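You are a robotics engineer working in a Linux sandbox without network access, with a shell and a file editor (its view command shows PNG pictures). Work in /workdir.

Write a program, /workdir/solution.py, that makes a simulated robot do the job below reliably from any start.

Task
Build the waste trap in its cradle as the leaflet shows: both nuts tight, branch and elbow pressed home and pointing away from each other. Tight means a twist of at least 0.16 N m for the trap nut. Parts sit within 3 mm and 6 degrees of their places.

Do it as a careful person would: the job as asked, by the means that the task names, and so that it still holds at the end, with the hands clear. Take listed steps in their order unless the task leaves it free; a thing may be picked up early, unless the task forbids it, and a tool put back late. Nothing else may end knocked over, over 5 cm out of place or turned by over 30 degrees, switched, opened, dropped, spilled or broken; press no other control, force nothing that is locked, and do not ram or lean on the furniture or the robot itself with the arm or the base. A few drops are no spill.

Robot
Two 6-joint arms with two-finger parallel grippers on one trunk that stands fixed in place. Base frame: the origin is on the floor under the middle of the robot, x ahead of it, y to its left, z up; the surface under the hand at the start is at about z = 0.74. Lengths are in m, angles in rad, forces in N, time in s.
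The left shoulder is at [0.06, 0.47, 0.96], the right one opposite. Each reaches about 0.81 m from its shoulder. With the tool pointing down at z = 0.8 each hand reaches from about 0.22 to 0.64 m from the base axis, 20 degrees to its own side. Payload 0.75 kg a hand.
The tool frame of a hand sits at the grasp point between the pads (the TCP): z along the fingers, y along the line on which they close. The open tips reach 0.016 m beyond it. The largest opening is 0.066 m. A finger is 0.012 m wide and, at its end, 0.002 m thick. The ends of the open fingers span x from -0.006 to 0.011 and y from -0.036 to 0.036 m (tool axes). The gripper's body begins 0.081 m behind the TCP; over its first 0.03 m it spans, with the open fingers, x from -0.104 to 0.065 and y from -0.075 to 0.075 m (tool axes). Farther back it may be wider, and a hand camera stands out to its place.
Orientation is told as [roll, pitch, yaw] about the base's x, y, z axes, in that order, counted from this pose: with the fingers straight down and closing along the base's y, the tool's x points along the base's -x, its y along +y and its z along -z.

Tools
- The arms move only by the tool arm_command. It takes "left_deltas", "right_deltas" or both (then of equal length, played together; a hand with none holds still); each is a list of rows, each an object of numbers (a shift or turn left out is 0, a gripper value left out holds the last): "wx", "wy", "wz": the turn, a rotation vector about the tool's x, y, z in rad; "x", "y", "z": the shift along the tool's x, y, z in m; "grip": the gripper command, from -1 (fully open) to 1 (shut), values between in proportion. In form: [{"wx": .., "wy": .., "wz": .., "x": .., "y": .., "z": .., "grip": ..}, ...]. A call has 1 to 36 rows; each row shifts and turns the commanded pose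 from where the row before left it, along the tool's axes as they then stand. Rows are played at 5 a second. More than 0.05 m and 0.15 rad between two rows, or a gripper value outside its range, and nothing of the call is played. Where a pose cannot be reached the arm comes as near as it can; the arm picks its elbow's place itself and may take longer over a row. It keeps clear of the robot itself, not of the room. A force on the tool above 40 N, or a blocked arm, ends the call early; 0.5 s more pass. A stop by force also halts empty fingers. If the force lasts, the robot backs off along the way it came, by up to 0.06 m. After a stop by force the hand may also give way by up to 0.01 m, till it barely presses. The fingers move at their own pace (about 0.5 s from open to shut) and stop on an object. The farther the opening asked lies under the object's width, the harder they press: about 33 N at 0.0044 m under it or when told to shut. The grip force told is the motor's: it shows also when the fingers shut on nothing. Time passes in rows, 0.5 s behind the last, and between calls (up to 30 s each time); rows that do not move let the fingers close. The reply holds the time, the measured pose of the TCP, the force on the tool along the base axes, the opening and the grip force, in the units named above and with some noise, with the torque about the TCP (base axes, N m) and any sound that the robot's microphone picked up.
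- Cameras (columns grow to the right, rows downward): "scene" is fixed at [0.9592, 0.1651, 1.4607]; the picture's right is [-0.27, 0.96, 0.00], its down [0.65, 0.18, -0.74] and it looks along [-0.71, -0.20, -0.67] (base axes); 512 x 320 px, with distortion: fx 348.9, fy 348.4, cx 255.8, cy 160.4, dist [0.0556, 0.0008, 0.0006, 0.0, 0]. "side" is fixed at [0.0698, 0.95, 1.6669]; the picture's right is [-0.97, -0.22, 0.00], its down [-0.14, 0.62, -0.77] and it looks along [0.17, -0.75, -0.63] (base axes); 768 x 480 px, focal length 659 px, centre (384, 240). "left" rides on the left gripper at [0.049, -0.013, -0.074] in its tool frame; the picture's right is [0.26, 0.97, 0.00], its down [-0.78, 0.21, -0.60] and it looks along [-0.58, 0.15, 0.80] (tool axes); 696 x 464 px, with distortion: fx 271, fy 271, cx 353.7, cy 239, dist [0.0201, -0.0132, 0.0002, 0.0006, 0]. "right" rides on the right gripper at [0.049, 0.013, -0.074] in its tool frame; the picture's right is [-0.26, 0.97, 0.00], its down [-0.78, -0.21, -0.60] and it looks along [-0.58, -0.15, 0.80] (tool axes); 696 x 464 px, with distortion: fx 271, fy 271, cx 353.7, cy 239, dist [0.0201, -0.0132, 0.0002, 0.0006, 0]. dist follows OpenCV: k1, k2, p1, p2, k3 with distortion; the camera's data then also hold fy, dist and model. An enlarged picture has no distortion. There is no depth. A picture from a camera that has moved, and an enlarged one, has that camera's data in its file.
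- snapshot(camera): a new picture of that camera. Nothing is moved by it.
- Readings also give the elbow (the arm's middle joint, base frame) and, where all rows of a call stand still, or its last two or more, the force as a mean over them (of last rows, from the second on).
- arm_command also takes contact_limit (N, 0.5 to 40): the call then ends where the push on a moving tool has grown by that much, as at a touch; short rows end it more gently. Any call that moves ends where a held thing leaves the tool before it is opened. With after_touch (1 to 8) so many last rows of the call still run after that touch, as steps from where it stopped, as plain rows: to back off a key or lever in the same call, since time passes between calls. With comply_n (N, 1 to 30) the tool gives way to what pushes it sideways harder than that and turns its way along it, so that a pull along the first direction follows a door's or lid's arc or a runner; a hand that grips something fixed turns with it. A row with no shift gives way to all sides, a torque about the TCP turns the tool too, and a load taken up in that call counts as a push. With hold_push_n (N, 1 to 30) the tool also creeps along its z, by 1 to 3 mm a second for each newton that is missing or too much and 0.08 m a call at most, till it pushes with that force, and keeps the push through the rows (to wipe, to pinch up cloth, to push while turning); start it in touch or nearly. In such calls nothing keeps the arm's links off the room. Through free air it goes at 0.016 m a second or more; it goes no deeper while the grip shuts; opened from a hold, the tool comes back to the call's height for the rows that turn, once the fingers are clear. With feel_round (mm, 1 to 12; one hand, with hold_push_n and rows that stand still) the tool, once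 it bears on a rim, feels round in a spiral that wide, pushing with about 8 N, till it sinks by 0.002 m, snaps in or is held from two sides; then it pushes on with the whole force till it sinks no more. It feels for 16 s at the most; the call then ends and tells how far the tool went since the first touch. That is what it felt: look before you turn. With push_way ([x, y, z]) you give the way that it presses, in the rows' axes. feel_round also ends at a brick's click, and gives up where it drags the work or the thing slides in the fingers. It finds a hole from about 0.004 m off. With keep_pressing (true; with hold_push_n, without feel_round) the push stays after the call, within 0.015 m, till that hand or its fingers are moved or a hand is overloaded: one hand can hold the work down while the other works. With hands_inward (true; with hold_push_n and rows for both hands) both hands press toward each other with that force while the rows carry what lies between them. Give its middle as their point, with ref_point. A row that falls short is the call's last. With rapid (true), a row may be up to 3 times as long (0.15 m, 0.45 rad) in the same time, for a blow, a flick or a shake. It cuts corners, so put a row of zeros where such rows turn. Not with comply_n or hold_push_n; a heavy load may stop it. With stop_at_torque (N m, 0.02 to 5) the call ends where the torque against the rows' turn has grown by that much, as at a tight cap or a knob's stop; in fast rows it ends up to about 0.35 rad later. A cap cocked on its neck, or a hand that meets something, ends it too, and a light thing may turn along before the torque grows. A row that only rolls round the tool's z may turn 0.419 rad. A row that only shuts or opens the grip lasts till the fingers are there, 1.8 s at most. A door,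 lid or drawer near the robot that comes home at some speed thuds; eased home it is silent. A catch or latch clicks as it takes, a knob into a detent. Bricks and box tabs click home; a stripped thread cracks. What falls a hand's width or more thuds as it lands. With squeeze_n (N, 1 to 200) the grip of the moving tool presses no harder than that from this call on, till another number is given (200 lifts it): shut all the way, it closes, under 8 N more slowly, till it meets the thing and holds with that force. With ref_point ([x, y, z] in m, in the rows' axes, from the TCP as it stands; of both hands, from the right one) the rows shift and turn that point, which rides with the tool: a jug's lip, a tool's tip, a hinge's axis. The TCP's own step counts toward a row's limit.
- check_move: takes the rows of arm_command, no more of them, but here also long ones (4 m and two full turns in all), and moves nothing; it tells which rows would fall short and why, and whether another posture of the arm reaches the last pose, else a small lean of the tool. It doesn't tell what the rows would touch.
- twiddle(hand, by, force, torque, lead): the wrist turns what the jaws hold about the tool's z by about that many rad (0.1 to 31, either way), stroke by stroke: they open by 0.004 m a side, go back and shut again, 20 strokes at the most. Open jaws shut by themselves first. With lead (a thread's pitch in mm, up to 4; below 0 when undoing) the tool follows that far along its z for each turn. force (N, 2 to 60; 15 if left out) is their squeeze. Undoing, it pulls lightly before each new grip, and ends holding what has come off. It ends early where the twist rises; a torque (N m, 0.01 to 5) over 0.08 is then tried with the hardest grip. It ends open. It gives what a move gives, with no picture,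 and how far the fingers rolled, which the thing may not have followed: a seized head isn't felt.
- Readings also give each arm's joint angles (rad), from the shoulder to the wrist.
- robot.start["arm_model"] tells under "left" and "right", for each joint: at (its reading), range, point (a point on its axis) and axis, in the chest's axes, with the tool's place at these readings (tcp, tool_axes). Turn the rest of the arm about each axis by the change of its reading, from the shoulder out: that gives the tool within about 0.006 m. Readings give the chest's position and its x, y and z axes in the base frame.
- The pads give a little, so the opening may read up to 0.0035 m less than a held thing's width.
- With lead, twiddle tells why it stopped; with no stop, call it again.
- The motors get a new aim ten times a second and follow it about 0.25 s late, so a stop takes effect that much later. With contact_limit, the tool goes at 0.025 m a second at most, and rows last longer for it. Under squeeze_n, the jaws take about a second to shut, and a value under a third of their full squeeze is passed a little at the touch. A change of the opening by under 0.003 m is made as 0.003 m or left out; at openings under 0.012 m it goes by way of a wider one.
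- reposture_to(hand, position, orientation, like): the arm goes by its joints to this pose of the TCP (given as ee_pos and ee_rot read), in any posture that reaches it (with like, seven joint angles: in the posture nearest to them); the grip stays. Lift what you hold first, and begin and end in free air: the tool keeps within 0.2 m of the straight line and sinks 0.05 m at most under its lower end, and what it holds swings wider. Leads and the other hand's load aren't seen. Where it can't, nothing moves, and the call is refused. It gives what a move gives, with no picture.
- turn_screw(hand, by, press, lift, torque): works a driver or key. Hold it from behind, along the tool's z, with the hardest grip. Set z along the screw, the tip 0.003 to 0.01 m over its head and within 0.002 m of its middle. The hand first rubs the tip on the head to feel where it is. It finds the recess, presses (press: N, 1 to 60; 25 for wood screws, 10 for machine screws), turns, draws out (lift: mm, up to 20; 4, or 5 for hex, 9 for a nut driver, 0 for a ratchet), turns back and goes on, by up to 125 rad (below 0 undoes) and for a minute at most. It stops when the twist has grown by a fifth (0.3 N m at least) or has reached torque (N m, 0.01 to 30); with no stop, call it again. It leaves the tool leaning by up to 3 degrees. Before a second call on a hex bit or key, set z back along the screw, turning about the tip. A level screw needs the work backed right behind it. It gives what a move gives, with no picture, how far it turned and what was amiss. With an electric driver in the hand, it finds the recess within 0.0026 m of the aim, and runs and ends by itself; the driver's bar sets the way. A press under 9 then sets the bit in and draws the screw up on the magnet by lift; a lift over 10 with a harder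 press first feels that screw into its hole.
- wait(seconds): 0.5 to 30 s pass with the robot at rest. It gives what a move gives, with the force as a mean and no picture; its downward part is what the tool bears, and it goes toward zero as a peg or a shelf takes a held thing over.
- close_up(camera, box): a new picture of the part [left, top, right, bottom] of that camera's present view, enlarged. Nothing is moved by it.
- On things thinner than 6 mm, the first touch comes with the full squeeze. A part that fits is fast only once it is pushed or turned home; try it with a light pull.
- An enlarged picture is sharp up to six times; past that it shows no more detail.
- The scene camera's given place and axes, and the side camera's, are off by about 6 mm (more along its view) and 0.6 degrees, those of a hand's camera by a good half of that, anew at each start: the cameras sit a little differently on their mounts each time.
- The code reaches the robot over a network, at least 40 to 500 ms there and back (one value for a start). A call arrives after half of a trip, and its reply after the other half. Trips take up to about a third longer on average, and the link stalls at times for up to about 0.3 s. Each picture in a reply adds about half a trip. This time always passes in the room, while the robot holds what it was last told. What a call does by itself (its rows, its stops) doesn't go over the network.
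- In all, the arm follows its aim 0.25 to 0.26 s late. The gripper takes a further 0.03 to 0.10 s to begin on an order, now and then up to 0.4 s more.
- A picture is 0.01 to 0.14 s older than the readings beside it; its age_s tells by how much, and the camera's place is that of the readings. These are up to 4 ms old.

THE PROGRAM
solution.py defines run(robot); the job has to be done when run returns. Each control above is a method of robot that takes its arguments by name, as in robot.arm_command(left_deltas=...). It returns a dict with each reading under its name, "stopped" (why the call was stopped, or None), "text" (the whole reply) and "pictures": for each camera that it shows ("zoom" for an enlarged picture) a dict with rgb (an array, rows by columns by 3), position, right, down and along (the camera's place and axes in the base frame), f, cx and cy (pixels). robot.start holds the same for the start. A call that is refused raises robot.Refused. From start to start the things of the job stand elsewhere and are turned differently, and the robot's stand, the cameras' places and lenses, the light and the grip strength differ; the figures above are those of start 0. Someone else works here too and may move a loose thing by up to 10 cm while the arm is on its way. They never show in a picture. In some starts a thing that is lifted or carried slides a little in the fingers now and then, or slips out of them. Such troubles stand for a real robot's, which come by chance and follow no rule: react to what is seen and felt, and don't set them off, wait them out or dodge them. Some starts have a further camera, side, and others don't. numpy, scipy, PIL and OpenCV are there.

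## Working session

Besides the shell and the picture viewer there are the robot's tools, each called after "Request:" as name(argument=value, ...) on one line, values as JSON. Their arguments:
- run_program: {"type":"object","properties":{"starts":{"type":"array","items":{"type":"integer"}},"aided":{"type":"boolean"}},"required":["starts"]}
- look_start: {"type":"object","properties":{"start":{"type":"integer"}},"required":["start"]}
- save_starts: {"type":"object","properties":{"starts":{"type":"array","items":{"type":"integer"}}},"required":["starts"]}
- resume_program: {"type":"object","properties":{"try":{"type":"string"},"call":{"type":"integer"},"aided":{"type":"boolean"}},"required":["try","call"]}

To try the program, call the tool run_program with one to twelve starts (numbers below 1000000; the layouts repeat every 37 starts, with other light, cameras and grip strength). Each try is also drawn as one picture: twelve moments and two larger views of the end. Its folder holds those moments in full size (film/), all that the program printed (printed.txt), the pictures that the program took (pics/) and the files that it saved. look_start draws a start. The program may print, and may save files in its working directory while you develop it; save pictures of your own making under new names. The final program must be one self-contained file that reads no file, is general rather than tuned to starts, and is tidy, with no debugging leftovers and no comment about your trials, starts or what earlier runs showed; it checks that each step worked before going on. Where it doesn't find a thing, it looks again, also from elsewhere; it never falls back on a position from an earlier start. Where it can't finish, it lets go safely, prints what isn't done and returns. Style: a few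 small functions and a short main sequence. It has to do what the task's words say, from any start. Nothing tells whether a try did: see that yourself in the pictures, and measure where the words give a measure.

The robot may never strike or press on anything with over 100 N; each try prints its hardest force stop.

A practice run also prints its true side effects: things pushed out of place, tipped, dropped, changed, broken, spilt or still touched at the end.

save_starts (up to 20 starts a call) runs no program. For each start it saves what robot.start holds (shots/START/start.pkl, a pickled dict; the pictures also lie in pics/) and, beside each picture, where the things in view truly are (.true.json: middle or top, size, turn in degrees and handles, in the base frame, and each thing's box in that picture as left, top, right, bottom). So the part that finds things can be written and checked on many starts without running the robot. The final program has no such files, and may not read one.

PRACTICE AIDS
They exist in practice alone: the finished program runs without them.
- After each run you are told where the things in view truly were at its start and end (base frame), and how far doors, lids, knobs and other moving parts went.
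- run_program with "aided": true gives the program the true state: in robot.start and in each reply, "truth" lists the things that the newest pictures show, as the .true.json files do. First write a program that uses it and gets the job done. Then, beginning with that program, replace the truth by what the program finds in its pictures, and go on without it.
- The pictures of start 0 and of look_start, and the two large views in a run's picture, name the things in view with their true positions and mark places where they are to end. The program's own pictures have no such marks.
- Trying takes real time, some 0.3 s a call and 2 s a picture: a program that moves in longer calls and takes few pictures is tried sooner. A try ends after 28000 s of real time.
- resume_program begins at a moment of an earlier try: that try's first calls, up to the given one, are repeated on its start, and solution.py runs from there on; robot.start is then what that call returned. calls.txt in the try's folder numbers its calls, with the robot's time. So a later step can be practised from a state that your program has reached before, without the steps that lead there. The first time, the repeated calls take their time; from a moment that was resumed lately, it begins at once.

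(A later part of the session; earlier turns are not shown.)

```bash
cd /workdir && ls && wc -l src/* && cat dev/build.sh && cat dev/g.py && cat dev/rec.py
```

```text
dev
pics
runs
shots
solution.py
src
start0
   89 src/00_geometry.py
  140 src/10_shapes.py
  202 src/20_vision.py
   55 src/30_kinematics.py
  206 src/40_arm.py
  124 src/50_bench.py
  243 src/60_finding.py
  168 src/70_planning.py
  381 src/80_handling.py
   55 src/90_main.py
 1663 total
#!/bin/bash
cd /workdir; cat src/*.py "$@" > solution.py
run = guard(run)

import pickle, time
np.set_printoptions(precision=2,suppress=True,linewidth=200)
LOG=open('log.txt','w')
def log(*a): print(*a,file=LOG,flush=True); NP[0]+=bool(a) and a[0] is not None and str(a[0])=='REFUSED'
NP=[0]
ROBOT=[None]; VIEWS=open('views.pkl','wb')
def draw(view,things,tag='',bench=None):
    im=view.rgb[...,::-1].copy(); n=ROBOT[0]._n-1-NP[0]
    for th in things:
        P,_=view.visible(th,[o for o in things if o is not th]+([o for o in bench.around(th) if norm(o.middle-th.middle)>.015 or o.shape is not th.shape] if bench else []))
        for u in view.project(apply(th.at,P)): cv2.circle(im,tuple(np.rint(u*16).astype(int)),10,(0,255,0),-1,cv2.LINE_AA,4)
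    cv2.imwrite(f'v{n:03d}_{tag}.jpg',im); log('   #',n,tag)
    pickle.dump(dict(n=n,tag=tag,at=view.at,f=view.f,centre=view.centre,tint=view.tint,free=np.packbits(view.free),things=[(NAMES.get(t.shape,'bend'),t.at) for t in things],known=[(NAMES[t.shape],t.at) for t in bench.things()] if bench else []),VIEWS); VIEWS.flush()
def save_state(b,tag=''):
    n=b.arms[0].robot._n-1-NP[0]; log('== state',n,tag)
    pickle.dump(dict(arms=[{k:(v.__dict__ if k=='kin' else v) for k,v in a.__dict__.items() if k not in('robot','load')} for a in b.arms],bend=b.bend.at,loose=[(NAMES[t.shape],t.at) for t in b.loose],built=[(NAMES[t.shape],t.at) for t in b.built]),open('state%d.pkl'%n,'wb'))
def load_state(robot,path):
    d=pickle.load(open(path,'rb')); b=Bench.__new__(Bench); b.arms=[]; S={v:k for k,v in NAMES.items()}
    for x in d['arms']:
        a=Arm.__new__(Arm); a.__dict__.update(x); a.kin=Kinematics.__new__(Kinematics); a.kin.__dict__.update(x['kin']); a.robot=robot; a.load=a.nudged=None; b.arms.append(a)
    b.newest=[]; b.tried_grasps=[]; b.bend=Thing(BEND,d['bend']); b.loose=[Thing(S[n],T) for n,T in d['loose']]; b.built=[Thing(S[n],T) for n,T in d['built']]; return b
NAMES={LONG_PIPE:'long',SHORT_PIPE:'short',WASHER:'washer',NUT:'nut',BRANCH:'branch',ELBOW:'elbow',BEND:'bend'}
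def st(arm,tag=''):
    r=arm.reply; n=arm.name
    log(tag,'t',r['t'],'tcp',arm.tool[:3,3]*1e3,'lead',((arm.aim-arm.q)*1e3).round(),'F',r[n+'_contact_force'],'M',r[n+'_moment'],'gap',r[n+'_finger_gap'],r[n+'_finger_force'],r['stopped'] or '',*[l for l in r['text'].split('\n') if 'sound' in l or 'heard' in l])
def guard(f):
    def run(robot):
        ROBOT[0]=robot
        try: f(robot)
        except Exception: import traceback; log(traceback.format_exc())
    return run
def say(r): log('   >>',[l for l in r['text'].split('\n') if not l.startswith(('left_', 'right_', 'chest', 't:'))])
```

```bash
cd /workdir && cat src/00_geometry.py src/10_shapes.py src/20_vision.py
```

```text
"""Builds the waste trap: pipes, washers, nuts, appliance branch and outlet elbow.

Every part is a dimensioned model that is fitted to the edges in the hand cameras' pictures.
A part is found, gripped in a way that also suits its seat, guided onto the seat by sight,
pushed or screwed home, and then looked at again before the next step begins.
"""
import collections
import contextlib
import functools
import itertools

import cv2
import numpy as np
from numpy.linalg import inv, norm
from scipy import ndimage
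from scipy.optimize import least_squares
from scipy.spatial.transform import Rotation

MM = 1e-3
DEG = np.pi / 180
X, Y, Z = np.eye(3)


class Trouble(Exception):
    """A step did not work out."""


# ---------------------------------------------------------------- geometry (poses are 4 x 4)

def unit(v):
    v = np.asarray(v, float)
    return v / (norm(v, axis=-1, keepdims=True) + 1e-12)


def pose(R=np.eye(3), p=(0, 0, 0)):
    R, p = np.asarray(R, float), np.asarray(p, float)
    T = np.zeros(np.broadcast_shapes(R.shape[:-2], p.shape[:-1]) + (4, 4))
    T[..., :3, :3], T[..., :3, 3], T[..., 3, 3] = R, p, 1
    return T


def shift(p):
    return pose(p=p)


def turn(axis, angle):
    """Pose turned about an axis through the origin; the angle may be an array."""
    K = np.cross(np.eye(3), unit(axis))
    angle = np.asarray(angle, float)[..., None, None]
    return pose(np.eye(3) + np.sin(angle) * K + (1 - np.cos(angle)) * K @ K)


def spin(vector):
    return turn(vector, norm(vector))


def apply(T, points):
    points = np.asarray(points, float)
    origin = T[..., :3, 3] if points.ndim == 1 else T[..., None, :3, 3]
    return points @ np.swapaxes(T[..., :3, :3], -1, -2) + origin


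def rotvec(T):
    return Rotation.from_matrix(T[..., :3, :3]).as_rotvec()


def about(point, T):
    """The turn T, made about a point instead of the origin."""
    return shift(point) @ T @ shift(-np.asarray(point))


def swing(a, b):
    """The smallest turn that takes direction a to direction b."""
    axis = np.cross(a, b)
    return turn(axis if norm(axis) > 1e-9 else np.cross(a, [.6, .8, .1]), angle_between(a, b))


def angle_between(a, b):
    return np.arctan2(norm(np.cross(a, b), axis=-1), (np.asarray(a) * b).sum(-1))


def wrap(angle):
    return (angle + np.pi) % (2 * np.pi) - np.pi


def box_distance(points, low, high):
    d = np.maximum(np.subtract(low, points), points - np.asarray(high))
    return norm(np.maximum(d, 0), axis=-1) + np.minimum(d.max(-1), 0)

# ---------------------------------------------------------------- shapes

class Shape:
    """A solid made of lathed pieces: (profile of (radius, height), origin, axis, with rims?), in mm."""

    def __init__(self, *pieces):
        self.pieces = pieces
        rims, bands = [], []
        for profile, origin, axis, with_rims in pieces:
            T, corners = shift(np.multiply(origin, MM)) @ swing(Z, axis), np.multiply(profile, MM)
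            sides = np.roll(corners, -1, 0) - corners
            normals = unit(sides[:, ::-1] * [1, -1])
            for (r, h), side, before, normal in zip(corners, sides, np.roll(normals, 1, 0), normals):
                if with_rims and r > 0 and before[0] * normal[1] - before[1] * normal[0] > .45:
                    out = (T @ turn(Z, np.linspace(0, 2 * np.pi, int(np.pi * r / MM), endpoint=False)))[:, :3, 0]
                    n = unit(before + normal)
                    rims.append(np.c_[apply(T, h * Z) + r * out, np.cross(axis, out), n[0] * out + n[1] * T[:3, 2]])
                count = round(norm(side) / (2 * MM)) if normal[0] > .8 else 0
                for part in (np.arange(count) + .5) / max(count, 1):
                    bands.append(np.r_[apply(T, (h + part * side[1]) * Z), axis, r + part * side[0], normal])
        self.rims, self.bands = np.vstack(rims), np.array(bands)
        spread = self.bands[:, 6:7] * np.sqrt(np.maximum(1 - self.bands[:, 3:6] ** 2, 0))
        extent = np.vstack([self.rims[:, :3], self.bands[:, :3] + spread, self.bands[:, :3] - spread])
        self.low, self.high = extent.min(0) - 4 * MM, extent.max(0) + 4 * MM
        self.middle, self.radius = (self.low + self.high) / 2, norm(self.high - self.low) / 2

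    def solid(self):
        """Occupancy on a grid of millimetres."""
        grid = np.stack(np.meshgrid(*map(np.arange, self.low / MM, self.high / MM), indexing="ij"), -1)
        solid = np.zeros(grid.shape[:3], bool)
        for profile, origin, axis, _ in self.pieces:
            section = cv2.fillPoly(np.zeros((1000, 200), np.uint8), [np.int32(np.add(profile, [0, 100]) * 4)], 1)
            h = (grid - origin) @ np.asarray(axis, float)
            r = np.sqrt(np.maximum(((grid - origin) ** 2).sum(-1) - h * h, 0))
            solid |= section[np.int32(4 * h + 400.5).clip(0, 999), np.int32(4 * r + .5).clip(0, 199)] > 0
        return solid

    def field(self):
        return (ndimage.distance_transform_edt(~self.solid) - ndimage.distance_transform_edt(self.solid)) * MM

    def skin(self):
        """Points spread over the surface."""
        cells = np.argwhere(self.solid & ~ndimage.binary_erosion(self.solid))
        return self.low + MM * cells[np.unique(cells // 5, axis=0, return_index=True)[1]]

    def cell(self, points):
        index = np.clip(np.int32((points - self.low) / MM + .5), 0, np.subtract(self.solid.shape, 1))
        return index[..., 0], index[..., 1], index[..., 2]

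    def distance(self, points):
        return self.field[self.cell(points)] + np.maximum(box_distance(points, self.low, self.high), 0)

    def hides(self, points, eye):
        """Whether the solid lies between the points and the eye."""
        way = unit(eye - points)
        first = np.maximum(((self.middle - points) * way).sum(1) - self.radius, 0)
        steps = first[:, None, None] + np.arange(0, 2 * self.radius, 1.5 * MM)[:, None]
        return self.solid[self.cell(points[:, None] + steps * way[:, None])].any(1)

    def edges(self, eye):
        """Points, tangents and normals along the rims and outlines that can be seen from the eye."""
        centre, axis, r, out, up = np.split(self.bands, [3, 6, 7, 8], axis=1)
        h = ((eye - centre) * axis).sum(1, keepdims=True)
        across = eye - centre - h * axis
        cos = (r * out - h * up) / (out * norm(across, axis=1, keepdims=True) + 1e-9)
        edges = [self.rims]
        for side in (1, -1):
            e = cos * unit(across) + side * np.sqrt(np.maximum(1 - cos * cos, 0)) * np.cross(axis, unit(across))
            edges.append(np.c_[centre + r * e, out * axis - up * e, out * e + up * axis][np.abs(cos[:, 0]) < .97])
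        edges = np.vstack(edges)
        return edges[~self.hides(edges[:, :3] + 1.1 * MM * edges[:, 6:], eye)]


def lathe(profile, origin=(0, 0, 0), axis=Z, with_rims=True):
    return profile, origin, axis, with_rims


def pipe_shape(length):
    return Shape(lathe([(16.8, 0), (19.2, 0), (20, 1), (20, length - 1), (19.2, length), (16.8, length)]))


def elbow_shape():
    disc = [(0, -2.8), (22.2, -2.8), (22.2, 2.8), (0, 2.8)]
    arc = [lathe(disc, (26.2 * (1 - np.cos(a)), 0, 20 + 26.2 * np.sin(a)), (np.sin(a), 0, np.cos(a)), False)
           for a in (np.arange(12) + .5) * np.pi / 24]
    outlet = lathe([(21.3, 26.2), (24.1, 26.2), (24.1, 44.2), (21.3, 44.2)], (0, 0, 46.2), X)
    return Shape(lathe(SOCKET + [(21.3, 20.1)]), outlet, *arc)


def spigot_shape():
    barbs = [corner for h in (43.8, 51.5, 59.3) for corner in ((7.8, h - 2.5), (8.8, h))]
    place = (0, 0, 23.2), (np.cos(30 * DEG), 0, .5)
    return Shape(lathe([(0, 27), (9.7, 27), *barbs, (7.2, 63), (0, 63)], *place, False),
                 lathe([(5, 61), (6.8, 61), (6.8, 64.3), (5, 64.3)], *place))


SOCKET = [(21.3, 0), (24.1, 0), (24.1, 2.2), (25.15, 3), (25.15, 8), (24.1, 9), (24.1, 20.1)]
MOUTH = [(21.05, 0), (21.05, -30), (17.2, -30), (17.2, -36), (0, -36), (0, -38), (27, -38), (27, -30), (23.45, -30),
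         (23.45, 0)]
BEND = Shape(lathe(MOUTH, (0, 45, 0)), lathe(MOUTH, (0, -45, 0)))
LONG_PIPE, SHORT_PIPE = pipe_shape(105), pipe_shape(72)
WASHER = Shape(lathe([(21, 0), (24, 0), (24, 7), (21, 7), (20.4, 6), (20.4, 1)]))
NUT = Shape(lathe([(24.7, 0), (27.6, 0), (27.6, 23), (21.3, 23), (20.35, 21.8), (20.35, 19.5), (24.7, 19.5)]))
BARREL = Shape(lathe(SOCKET + [(22.9, 20.1), (22.9, 52.8), (26, 52.8), (26, 63), (25, 64), (19.8, 64), (18.8, 63),
                               (18.8, 22), (21.3, 22)]))
SPIGOT = spigot_shape()
BRANCH = Shape(*BARREL.pieces, *SPIGOT.pieces)
ELBOW = elbow_shape()
ENDS_SWAPPED = about([.0262, 0, .02], turn([-1, 0, 1], np.pi))


class Thing:
    """A shape at a pose."""

    def __init__(self, shape, at):
        self.shape, self.at = shape, at

    @property
    def middle(self):
        return apply(self.at, self.shape.middle)

    @property
    def skin(self):
        return apply(self.at, self.shape.skin)

    def distance(self, points):
        return self.shape.distance(apply(inv(self.at), points))


@functools.lru_cache(4)
def joined(first, *others):
    """The shape of a thing together with others that are fixed to it."""
    frames = [(thing.shape, inv(first.at) @ thing.at) for thing in (first, *others)]
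    return Shape(*[(profile, apply(T, np.multiply(origin, MM)) / MM, T[:3, :3] @ axis, with_rims)
                   for shape, T in frames for profile, origin, axis, with_rims in shape.pieces])


# ---------------------------------------------------------------- fitting shapes to pictures

def blueness(rgb):
    _, g, b = cv2.split(cv2.GaussianBlur(np.float32(rgb), (0, 0), 1.2))
    return np.log((b + 3) / (g + 3))


class View:
    """A picture without distortion, taken from the camera pose `at`; `tint` is the board's blueness."""

    def __init__(self, picture, at, blind=(), tint=-1):
        self.rgb, self.at, self.eye, self.tint = picture["rgb"], at, at[:3, 3], tint
        self.f, self.centre = picture["f"], np.array([picture["cx"], picture["cy"]]) - .5
        self.free = np.ones(self.rgb.shape[:2], np.uint8)
        for points in blind:
            cv2.fillConvexPoly(self.free, self.hull(points), 0)
        self.free[:4] = self.free[-4:] = self.free[:, :4] = self.free[:, -4:] = 0

    def contrast(self):
        """Squared relative gradient with its angle doubled, so that both signs of an edge agree."""
        r, g, b = cv2.split(cv2.GaussianBlur(np.float32(self.rgb), (0, 0), 1.2))
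        layers = np.dstack([(r + g + b) / 3, 1.2 * (b - g), 1.2 * (g - r)])
        light = cv2.GaussianBlur(cv2.dilate(layers[..., 0], np.ones((11, 11))), (0, 0), 2) + 10
        slope = (cv2.Sobel(layers, -1, 1, 0) + 1j * cv2.Sobel(layers, -1, 0, 1)) / 8
        doubled = (slope * slope).sum(2) / light ** 2
        return cv2.GaussianBlur(np.float32(np.dstack([doubled.real, doubled.imag])), (0, 0), .8)

    def paleness(self):
        """About 0 on the board, 0.8 on white and grey things, and well over 1 on blue ones."""
        return (1 - blueness(self.rgb) / self.tint) * self.free

    def pale(self):
        light = cv2.GaussianBlur(self.rgb.max(2), (0, 0), 1.2)
        return (self.paleness > .45) & (light > .27 * np.percentile(light, 90))

    def red(self):
        r, g, _ = cv2.split(cv2.GaussianBlur(np.float32(self.rgb), (0, 0), 1.2))
        return np.uint8((r - g) / (r + g + 12) > .36) & self.free

    @functools.lru_cache(4)
    def edges(self, red):
        """The contrast, or only that of red things."""
        return self.contrast * cv2.dilate(self.red, np.ones((7, 7)))[..., None] if red else self.contrast

    def project(self, points):
        local = apply(inv(self.at), points)
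        return self.f * local[..., :2] / np.maximum(local[..., 2:], MM) + self.centre

    def hull(self, points):
        return cv2.convexHull(np.int32(self.project(points).clip(-2e4, 2e4)))

    def ray(self, pixels):
        flat = (np.asarray(pixels) - self.centre) / self.f
        return unit(np.concatenate([flat, np.ones_like(flat[..., :1])], -1) @ self.at[:3, :3].T)

    def ground(self, pixels, height):
        """Where the rays through pixels come down to a height."""
        ray = self.ray(pixels)
        return self.eye + ray * ((height - self.eye[2]) / np.minimum(ray[..., 2], -.01))[..., None]

    def cover(self, thing, margin=0):
        """The pixels that a thing takes up."""
        mask, scale = np.zeros_like(self.free), self.scale(thing.middle)
        if scale < self.f / .02:
            for pixel in np.int32(self.project(thing.skin).clip(-999, 2e3)).tolist():
                cv2.circle(mask, pixel, int((2.5 * MM + margin) * scale + .5), 1, -1)
        return mask

    def scale(self, point):
        """Pixels per metre at a point."""
        return self.f / max(apply(inv(self.at), point)[2], MM)

    def sample(self, image, points):
        u, v = np.moveaxis(np.int32(self.project(points).clip(0, np.subtract(image.shape[1::-1], 1)) + .5), -1, 0)
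        return image[v, u]

    def visible(self, thing, others=()):
        """Edge points and tangents of a thing, in its own frame, that nothing hides."""
        edges = thing.shape.edges(apply(inv(thing.at), self.eye))
        edges = edges[self.sample(self.free, apply(thing.at, edges[:, :3])) > 0]
        for other in others:
            lifted = apply(inv(other.at) @ thing.at, edges[:, :3] + 1.1 * MM * edges[:, 6:])
            edges = edges[~other.shape.hides(lifted, apply(inv(other.at), self.eye))]
        return edges[:, :3], edges[:, 3:6]

    def nearest_edges(self, thing, points, tangents, width):
        """Normals in the picture, pixels along them to the nearest edge, and the trust in each."""
        pixels = self.project(apply(thing.at, points))
        normal = unit(self.project(apply(thing.at, points + 1e-4 * tangents)) - pixels)[:, ::-1] * [1, -1]
        steps = np.linspace(-3 * width, 3 * width, max(13, int(6 * width) | 1))
        probes = np.float32(pixels[:, None] + steps[:, None] * normal[:, None])
        doubled = cv2.remap(self.edges(thing.shape is WASHER), probes[..., 0], probes[..., 1], cv2.INTER_LINEAR)
        nu, nv = normal[:, :1], normal[:, 1:]
        strength = np.sqrt(np.maximum(doubled[..., 0] * (nu * nu - nv * nv) + doubled[..., 1] * 2 * nu * nv, 0))
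        a, b, c = strength[:, :-2], strength[:, 1:-1], strength[:, 2:]
        peak = (b >= a) & (b > c)
        offset = peak * (steps[1:-1] + (steps[1] - steps[0]) * .5 * (a - c) / np.minimum(a - 2 * b + c, -1e-9))
        trust = peak * b * b / (b * b + .012 ** 2) * np.exp(-.5 * (offset / width) ** 2)
        best = np.arange(len(points)), trust.argmax(1)
        return normal, offset[best], trust[best]

    def fit(self, thing, others=(), widths=(2.5, 1.6, 1, .6, .4), freedom=(.02, .3)):
        """The thing moved onto the picture's edges, and the share of its edges that were found."""
        shape, T = thing.shape, thing.at
        stiffness = np.diag(np.repeat(freedom, 3) ** -2.)
        for width in np.maximum(np.multiply(widths, MM * self.scale(thing.middle)), 1.2):
            local, tangents = self.visible(Thing(shape, T), others)
            if len(local) < 25:
                return thing, 0.
            for _ in range(3):
                points, middle = apply(T, local), apply(T, shape.middle)
                normal, offset, trust = self.nearest_edges(Thing(shape, T), local, tangents, width)
                seen = apply(inv(self.at), points)
                slope = np.c_[normal, -(normal * seen[:, :2]).sum(1) / seen[:, 2]] * self.f / seen[:, 2:]
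                slope = slope @ self.at[:3, :3].T
                J = np.c_[slope, np.cross(points - middle, slope)]
                weighted = J.T * trust / (2 * width) ** 2
                back = np.r_[thing.middle - middle, rotvec(thing.at @ inv(T))]
                step = np.linalg.solve(weighted @ J + stiffness, weighted @ offset + stiffness @ back)
                T = shift(step[:3]) @ about(middle, spin(step[3:])) @ T
        cells = self.project(points) // (2 * MM * self.scale(middle)) @ [1, 1000]
        _, cell, crowd = np.unique(cells, return_inverse=True, return_counts=True)
        return Thing(shape, T), np.average(trust, weights=1 / crowd[cell])

    def slide(self, thing, span, others=(), spins=(0,)):
        """For turns of the thing about the line of sight: its best place within span, with a score."""
        cell = 1.5 * MM * self.scale(thing.middle)
        field = self.coarse(round(cell, 1), thing.shape is WASHER)
        local, tangents = self.visible(thing, others)
        found, reach = [], int(span / (1.5 * MM))
        for angle in spins if len(local) >= 25 else ():
            T = about(thing.middle, turn(thing.middle - self.eye, angle)) @ thing.at
            pixels = self.project(apply(T, local))
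            tu, tv = (self.project(apply(T, local + 1e-4 * tangents)) - pixels).T
            weight = np.hypot(tu, tv) / np.hypot(tu, tv).max()
            cells = np.int32(((pixels + .5) / round(cell, 1)).clip(-30, np.subtract(field.shape[1::-1], 211))) + 120
            low, high = cells.min(0), cells.max(0) + 1
            kernel = np.zeros((*(high - low)[::-1], 2), np.float32)
            doubled = -weight * np.exp(2j * np.arctan2(tv, tu))
            np.add.at(kernel, tuple((cells - low).T[::-1]), np.c_[doubled.real, doubled.imag])
            window = field[low[1] - reach:high[1] + reach, low[0] - reach:high[0] + reach]
            _, score, _, place = cv2.minMaxLoc(cv2.matchTemplate(window, kernel, cv2.TM_CCORR))
            moved = shift(self.at[:3, :2] @ np.subtract(place, reach) * 1.5 * MM) @ T
            found.append((Thing(thing.shape, moved), score / weight.sum() ** .7))
        return found

    @functools.lru_cache(8)
    def coarse(self, cell, red):
        """Edge directions in cells of so many pixels, with a wide empty border."""
        size = norm(self.edges(red), axis=2, keepdims=True)
        field = cv2.GaussianBlur(self.edges(red) / (size + .015 ** 2) * self.free[..., None], (0, 0), cell)
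        return np.pad(cv2.resize(field, None, fx=1 / cell, fy=1 / cell), ((120, 120), (120, 120), (0, 0)))

    def track(self, thing, others=(), span=.03):
        """Like fit, for a thing whose place is known only within span."""
        best = self.fit(thing, others)
        for depth in (0, -.5, .5) if best[1] < .8 else ():
            moved = Thing(thing.shape, shift(depth * span * unit(thing.middle - self.eye)) @ thing.at)
            for guess, _ in best_of(self.slide(moved, span, others, (0, -.07, .07)), 1):
                best = max(best, self.refine(guess, others), key=lambda result: result[1] - .03 * (result is not best))
        return best

    def refine(self, thing, others=()):
        """Like fit, from a rougher guess."""
        return self.fit(self.fit(thing, others, (4, 2.5, 1.6))[0], others)

    def orient(self, thing, others=()):
        """Like fit, but also finds where a branch has its spigot, and which end of an elbow is the socket."""
        if thing.shape is BRANCH:
            barrel = self.fit(Thing(BARREL, thing.at), others)[0]
            poses, bare = barrel.at @ turn(Z, np.arange(0, 360, 2) * DEG), ~self.pale & (self.cover(barrel) == 0)
            merits = [self.backing(Thing(SPIGOT, at), [barrel, *others], bare) for at in poses]
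            merits[0] += 4
            return self.fit(Thing(BRANCH, poses[np.argmax(merits)]), others)
        result = self.fit(thing, others)
        if thing.shape is ELBOW:
            swapped = self.refine(Thing(ELBOW, result[0].at @ ENDS_SWAPPED), others)
            return swapped if swapped[1] > result[1] + .015 else result
        return result

    def backing(self, thing, others, bare):
        """How much speaks for a thing at its very pose: edges found, less those missed or on bare board."""
        points, tangents = self.visible(thing, others)
        if not len(points):
            return 0
        trust = self.nearest_edges(thing, points, tangents, max(MM * self.scale(thing.middle), 1.2))[2]
        inside = apply(thing.at, (points + thing.shape.middle) / 2)
        return (trust - .35 - .5 * self.sample(bare, inside)).sum()

    def share(self, thing, others=()):
        """How much of a thing nothing hides."""
        edges = len(self.visible(thing, others)[0]) / len(thing.shape.edges(apply(inv(thing.at), self.eye)))
        return min(edges, self.sample(self.free, thing.skin).mean())


def best_of(results, count):
    return sorted(results, key=lambda result: -result[1])[:count]
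```

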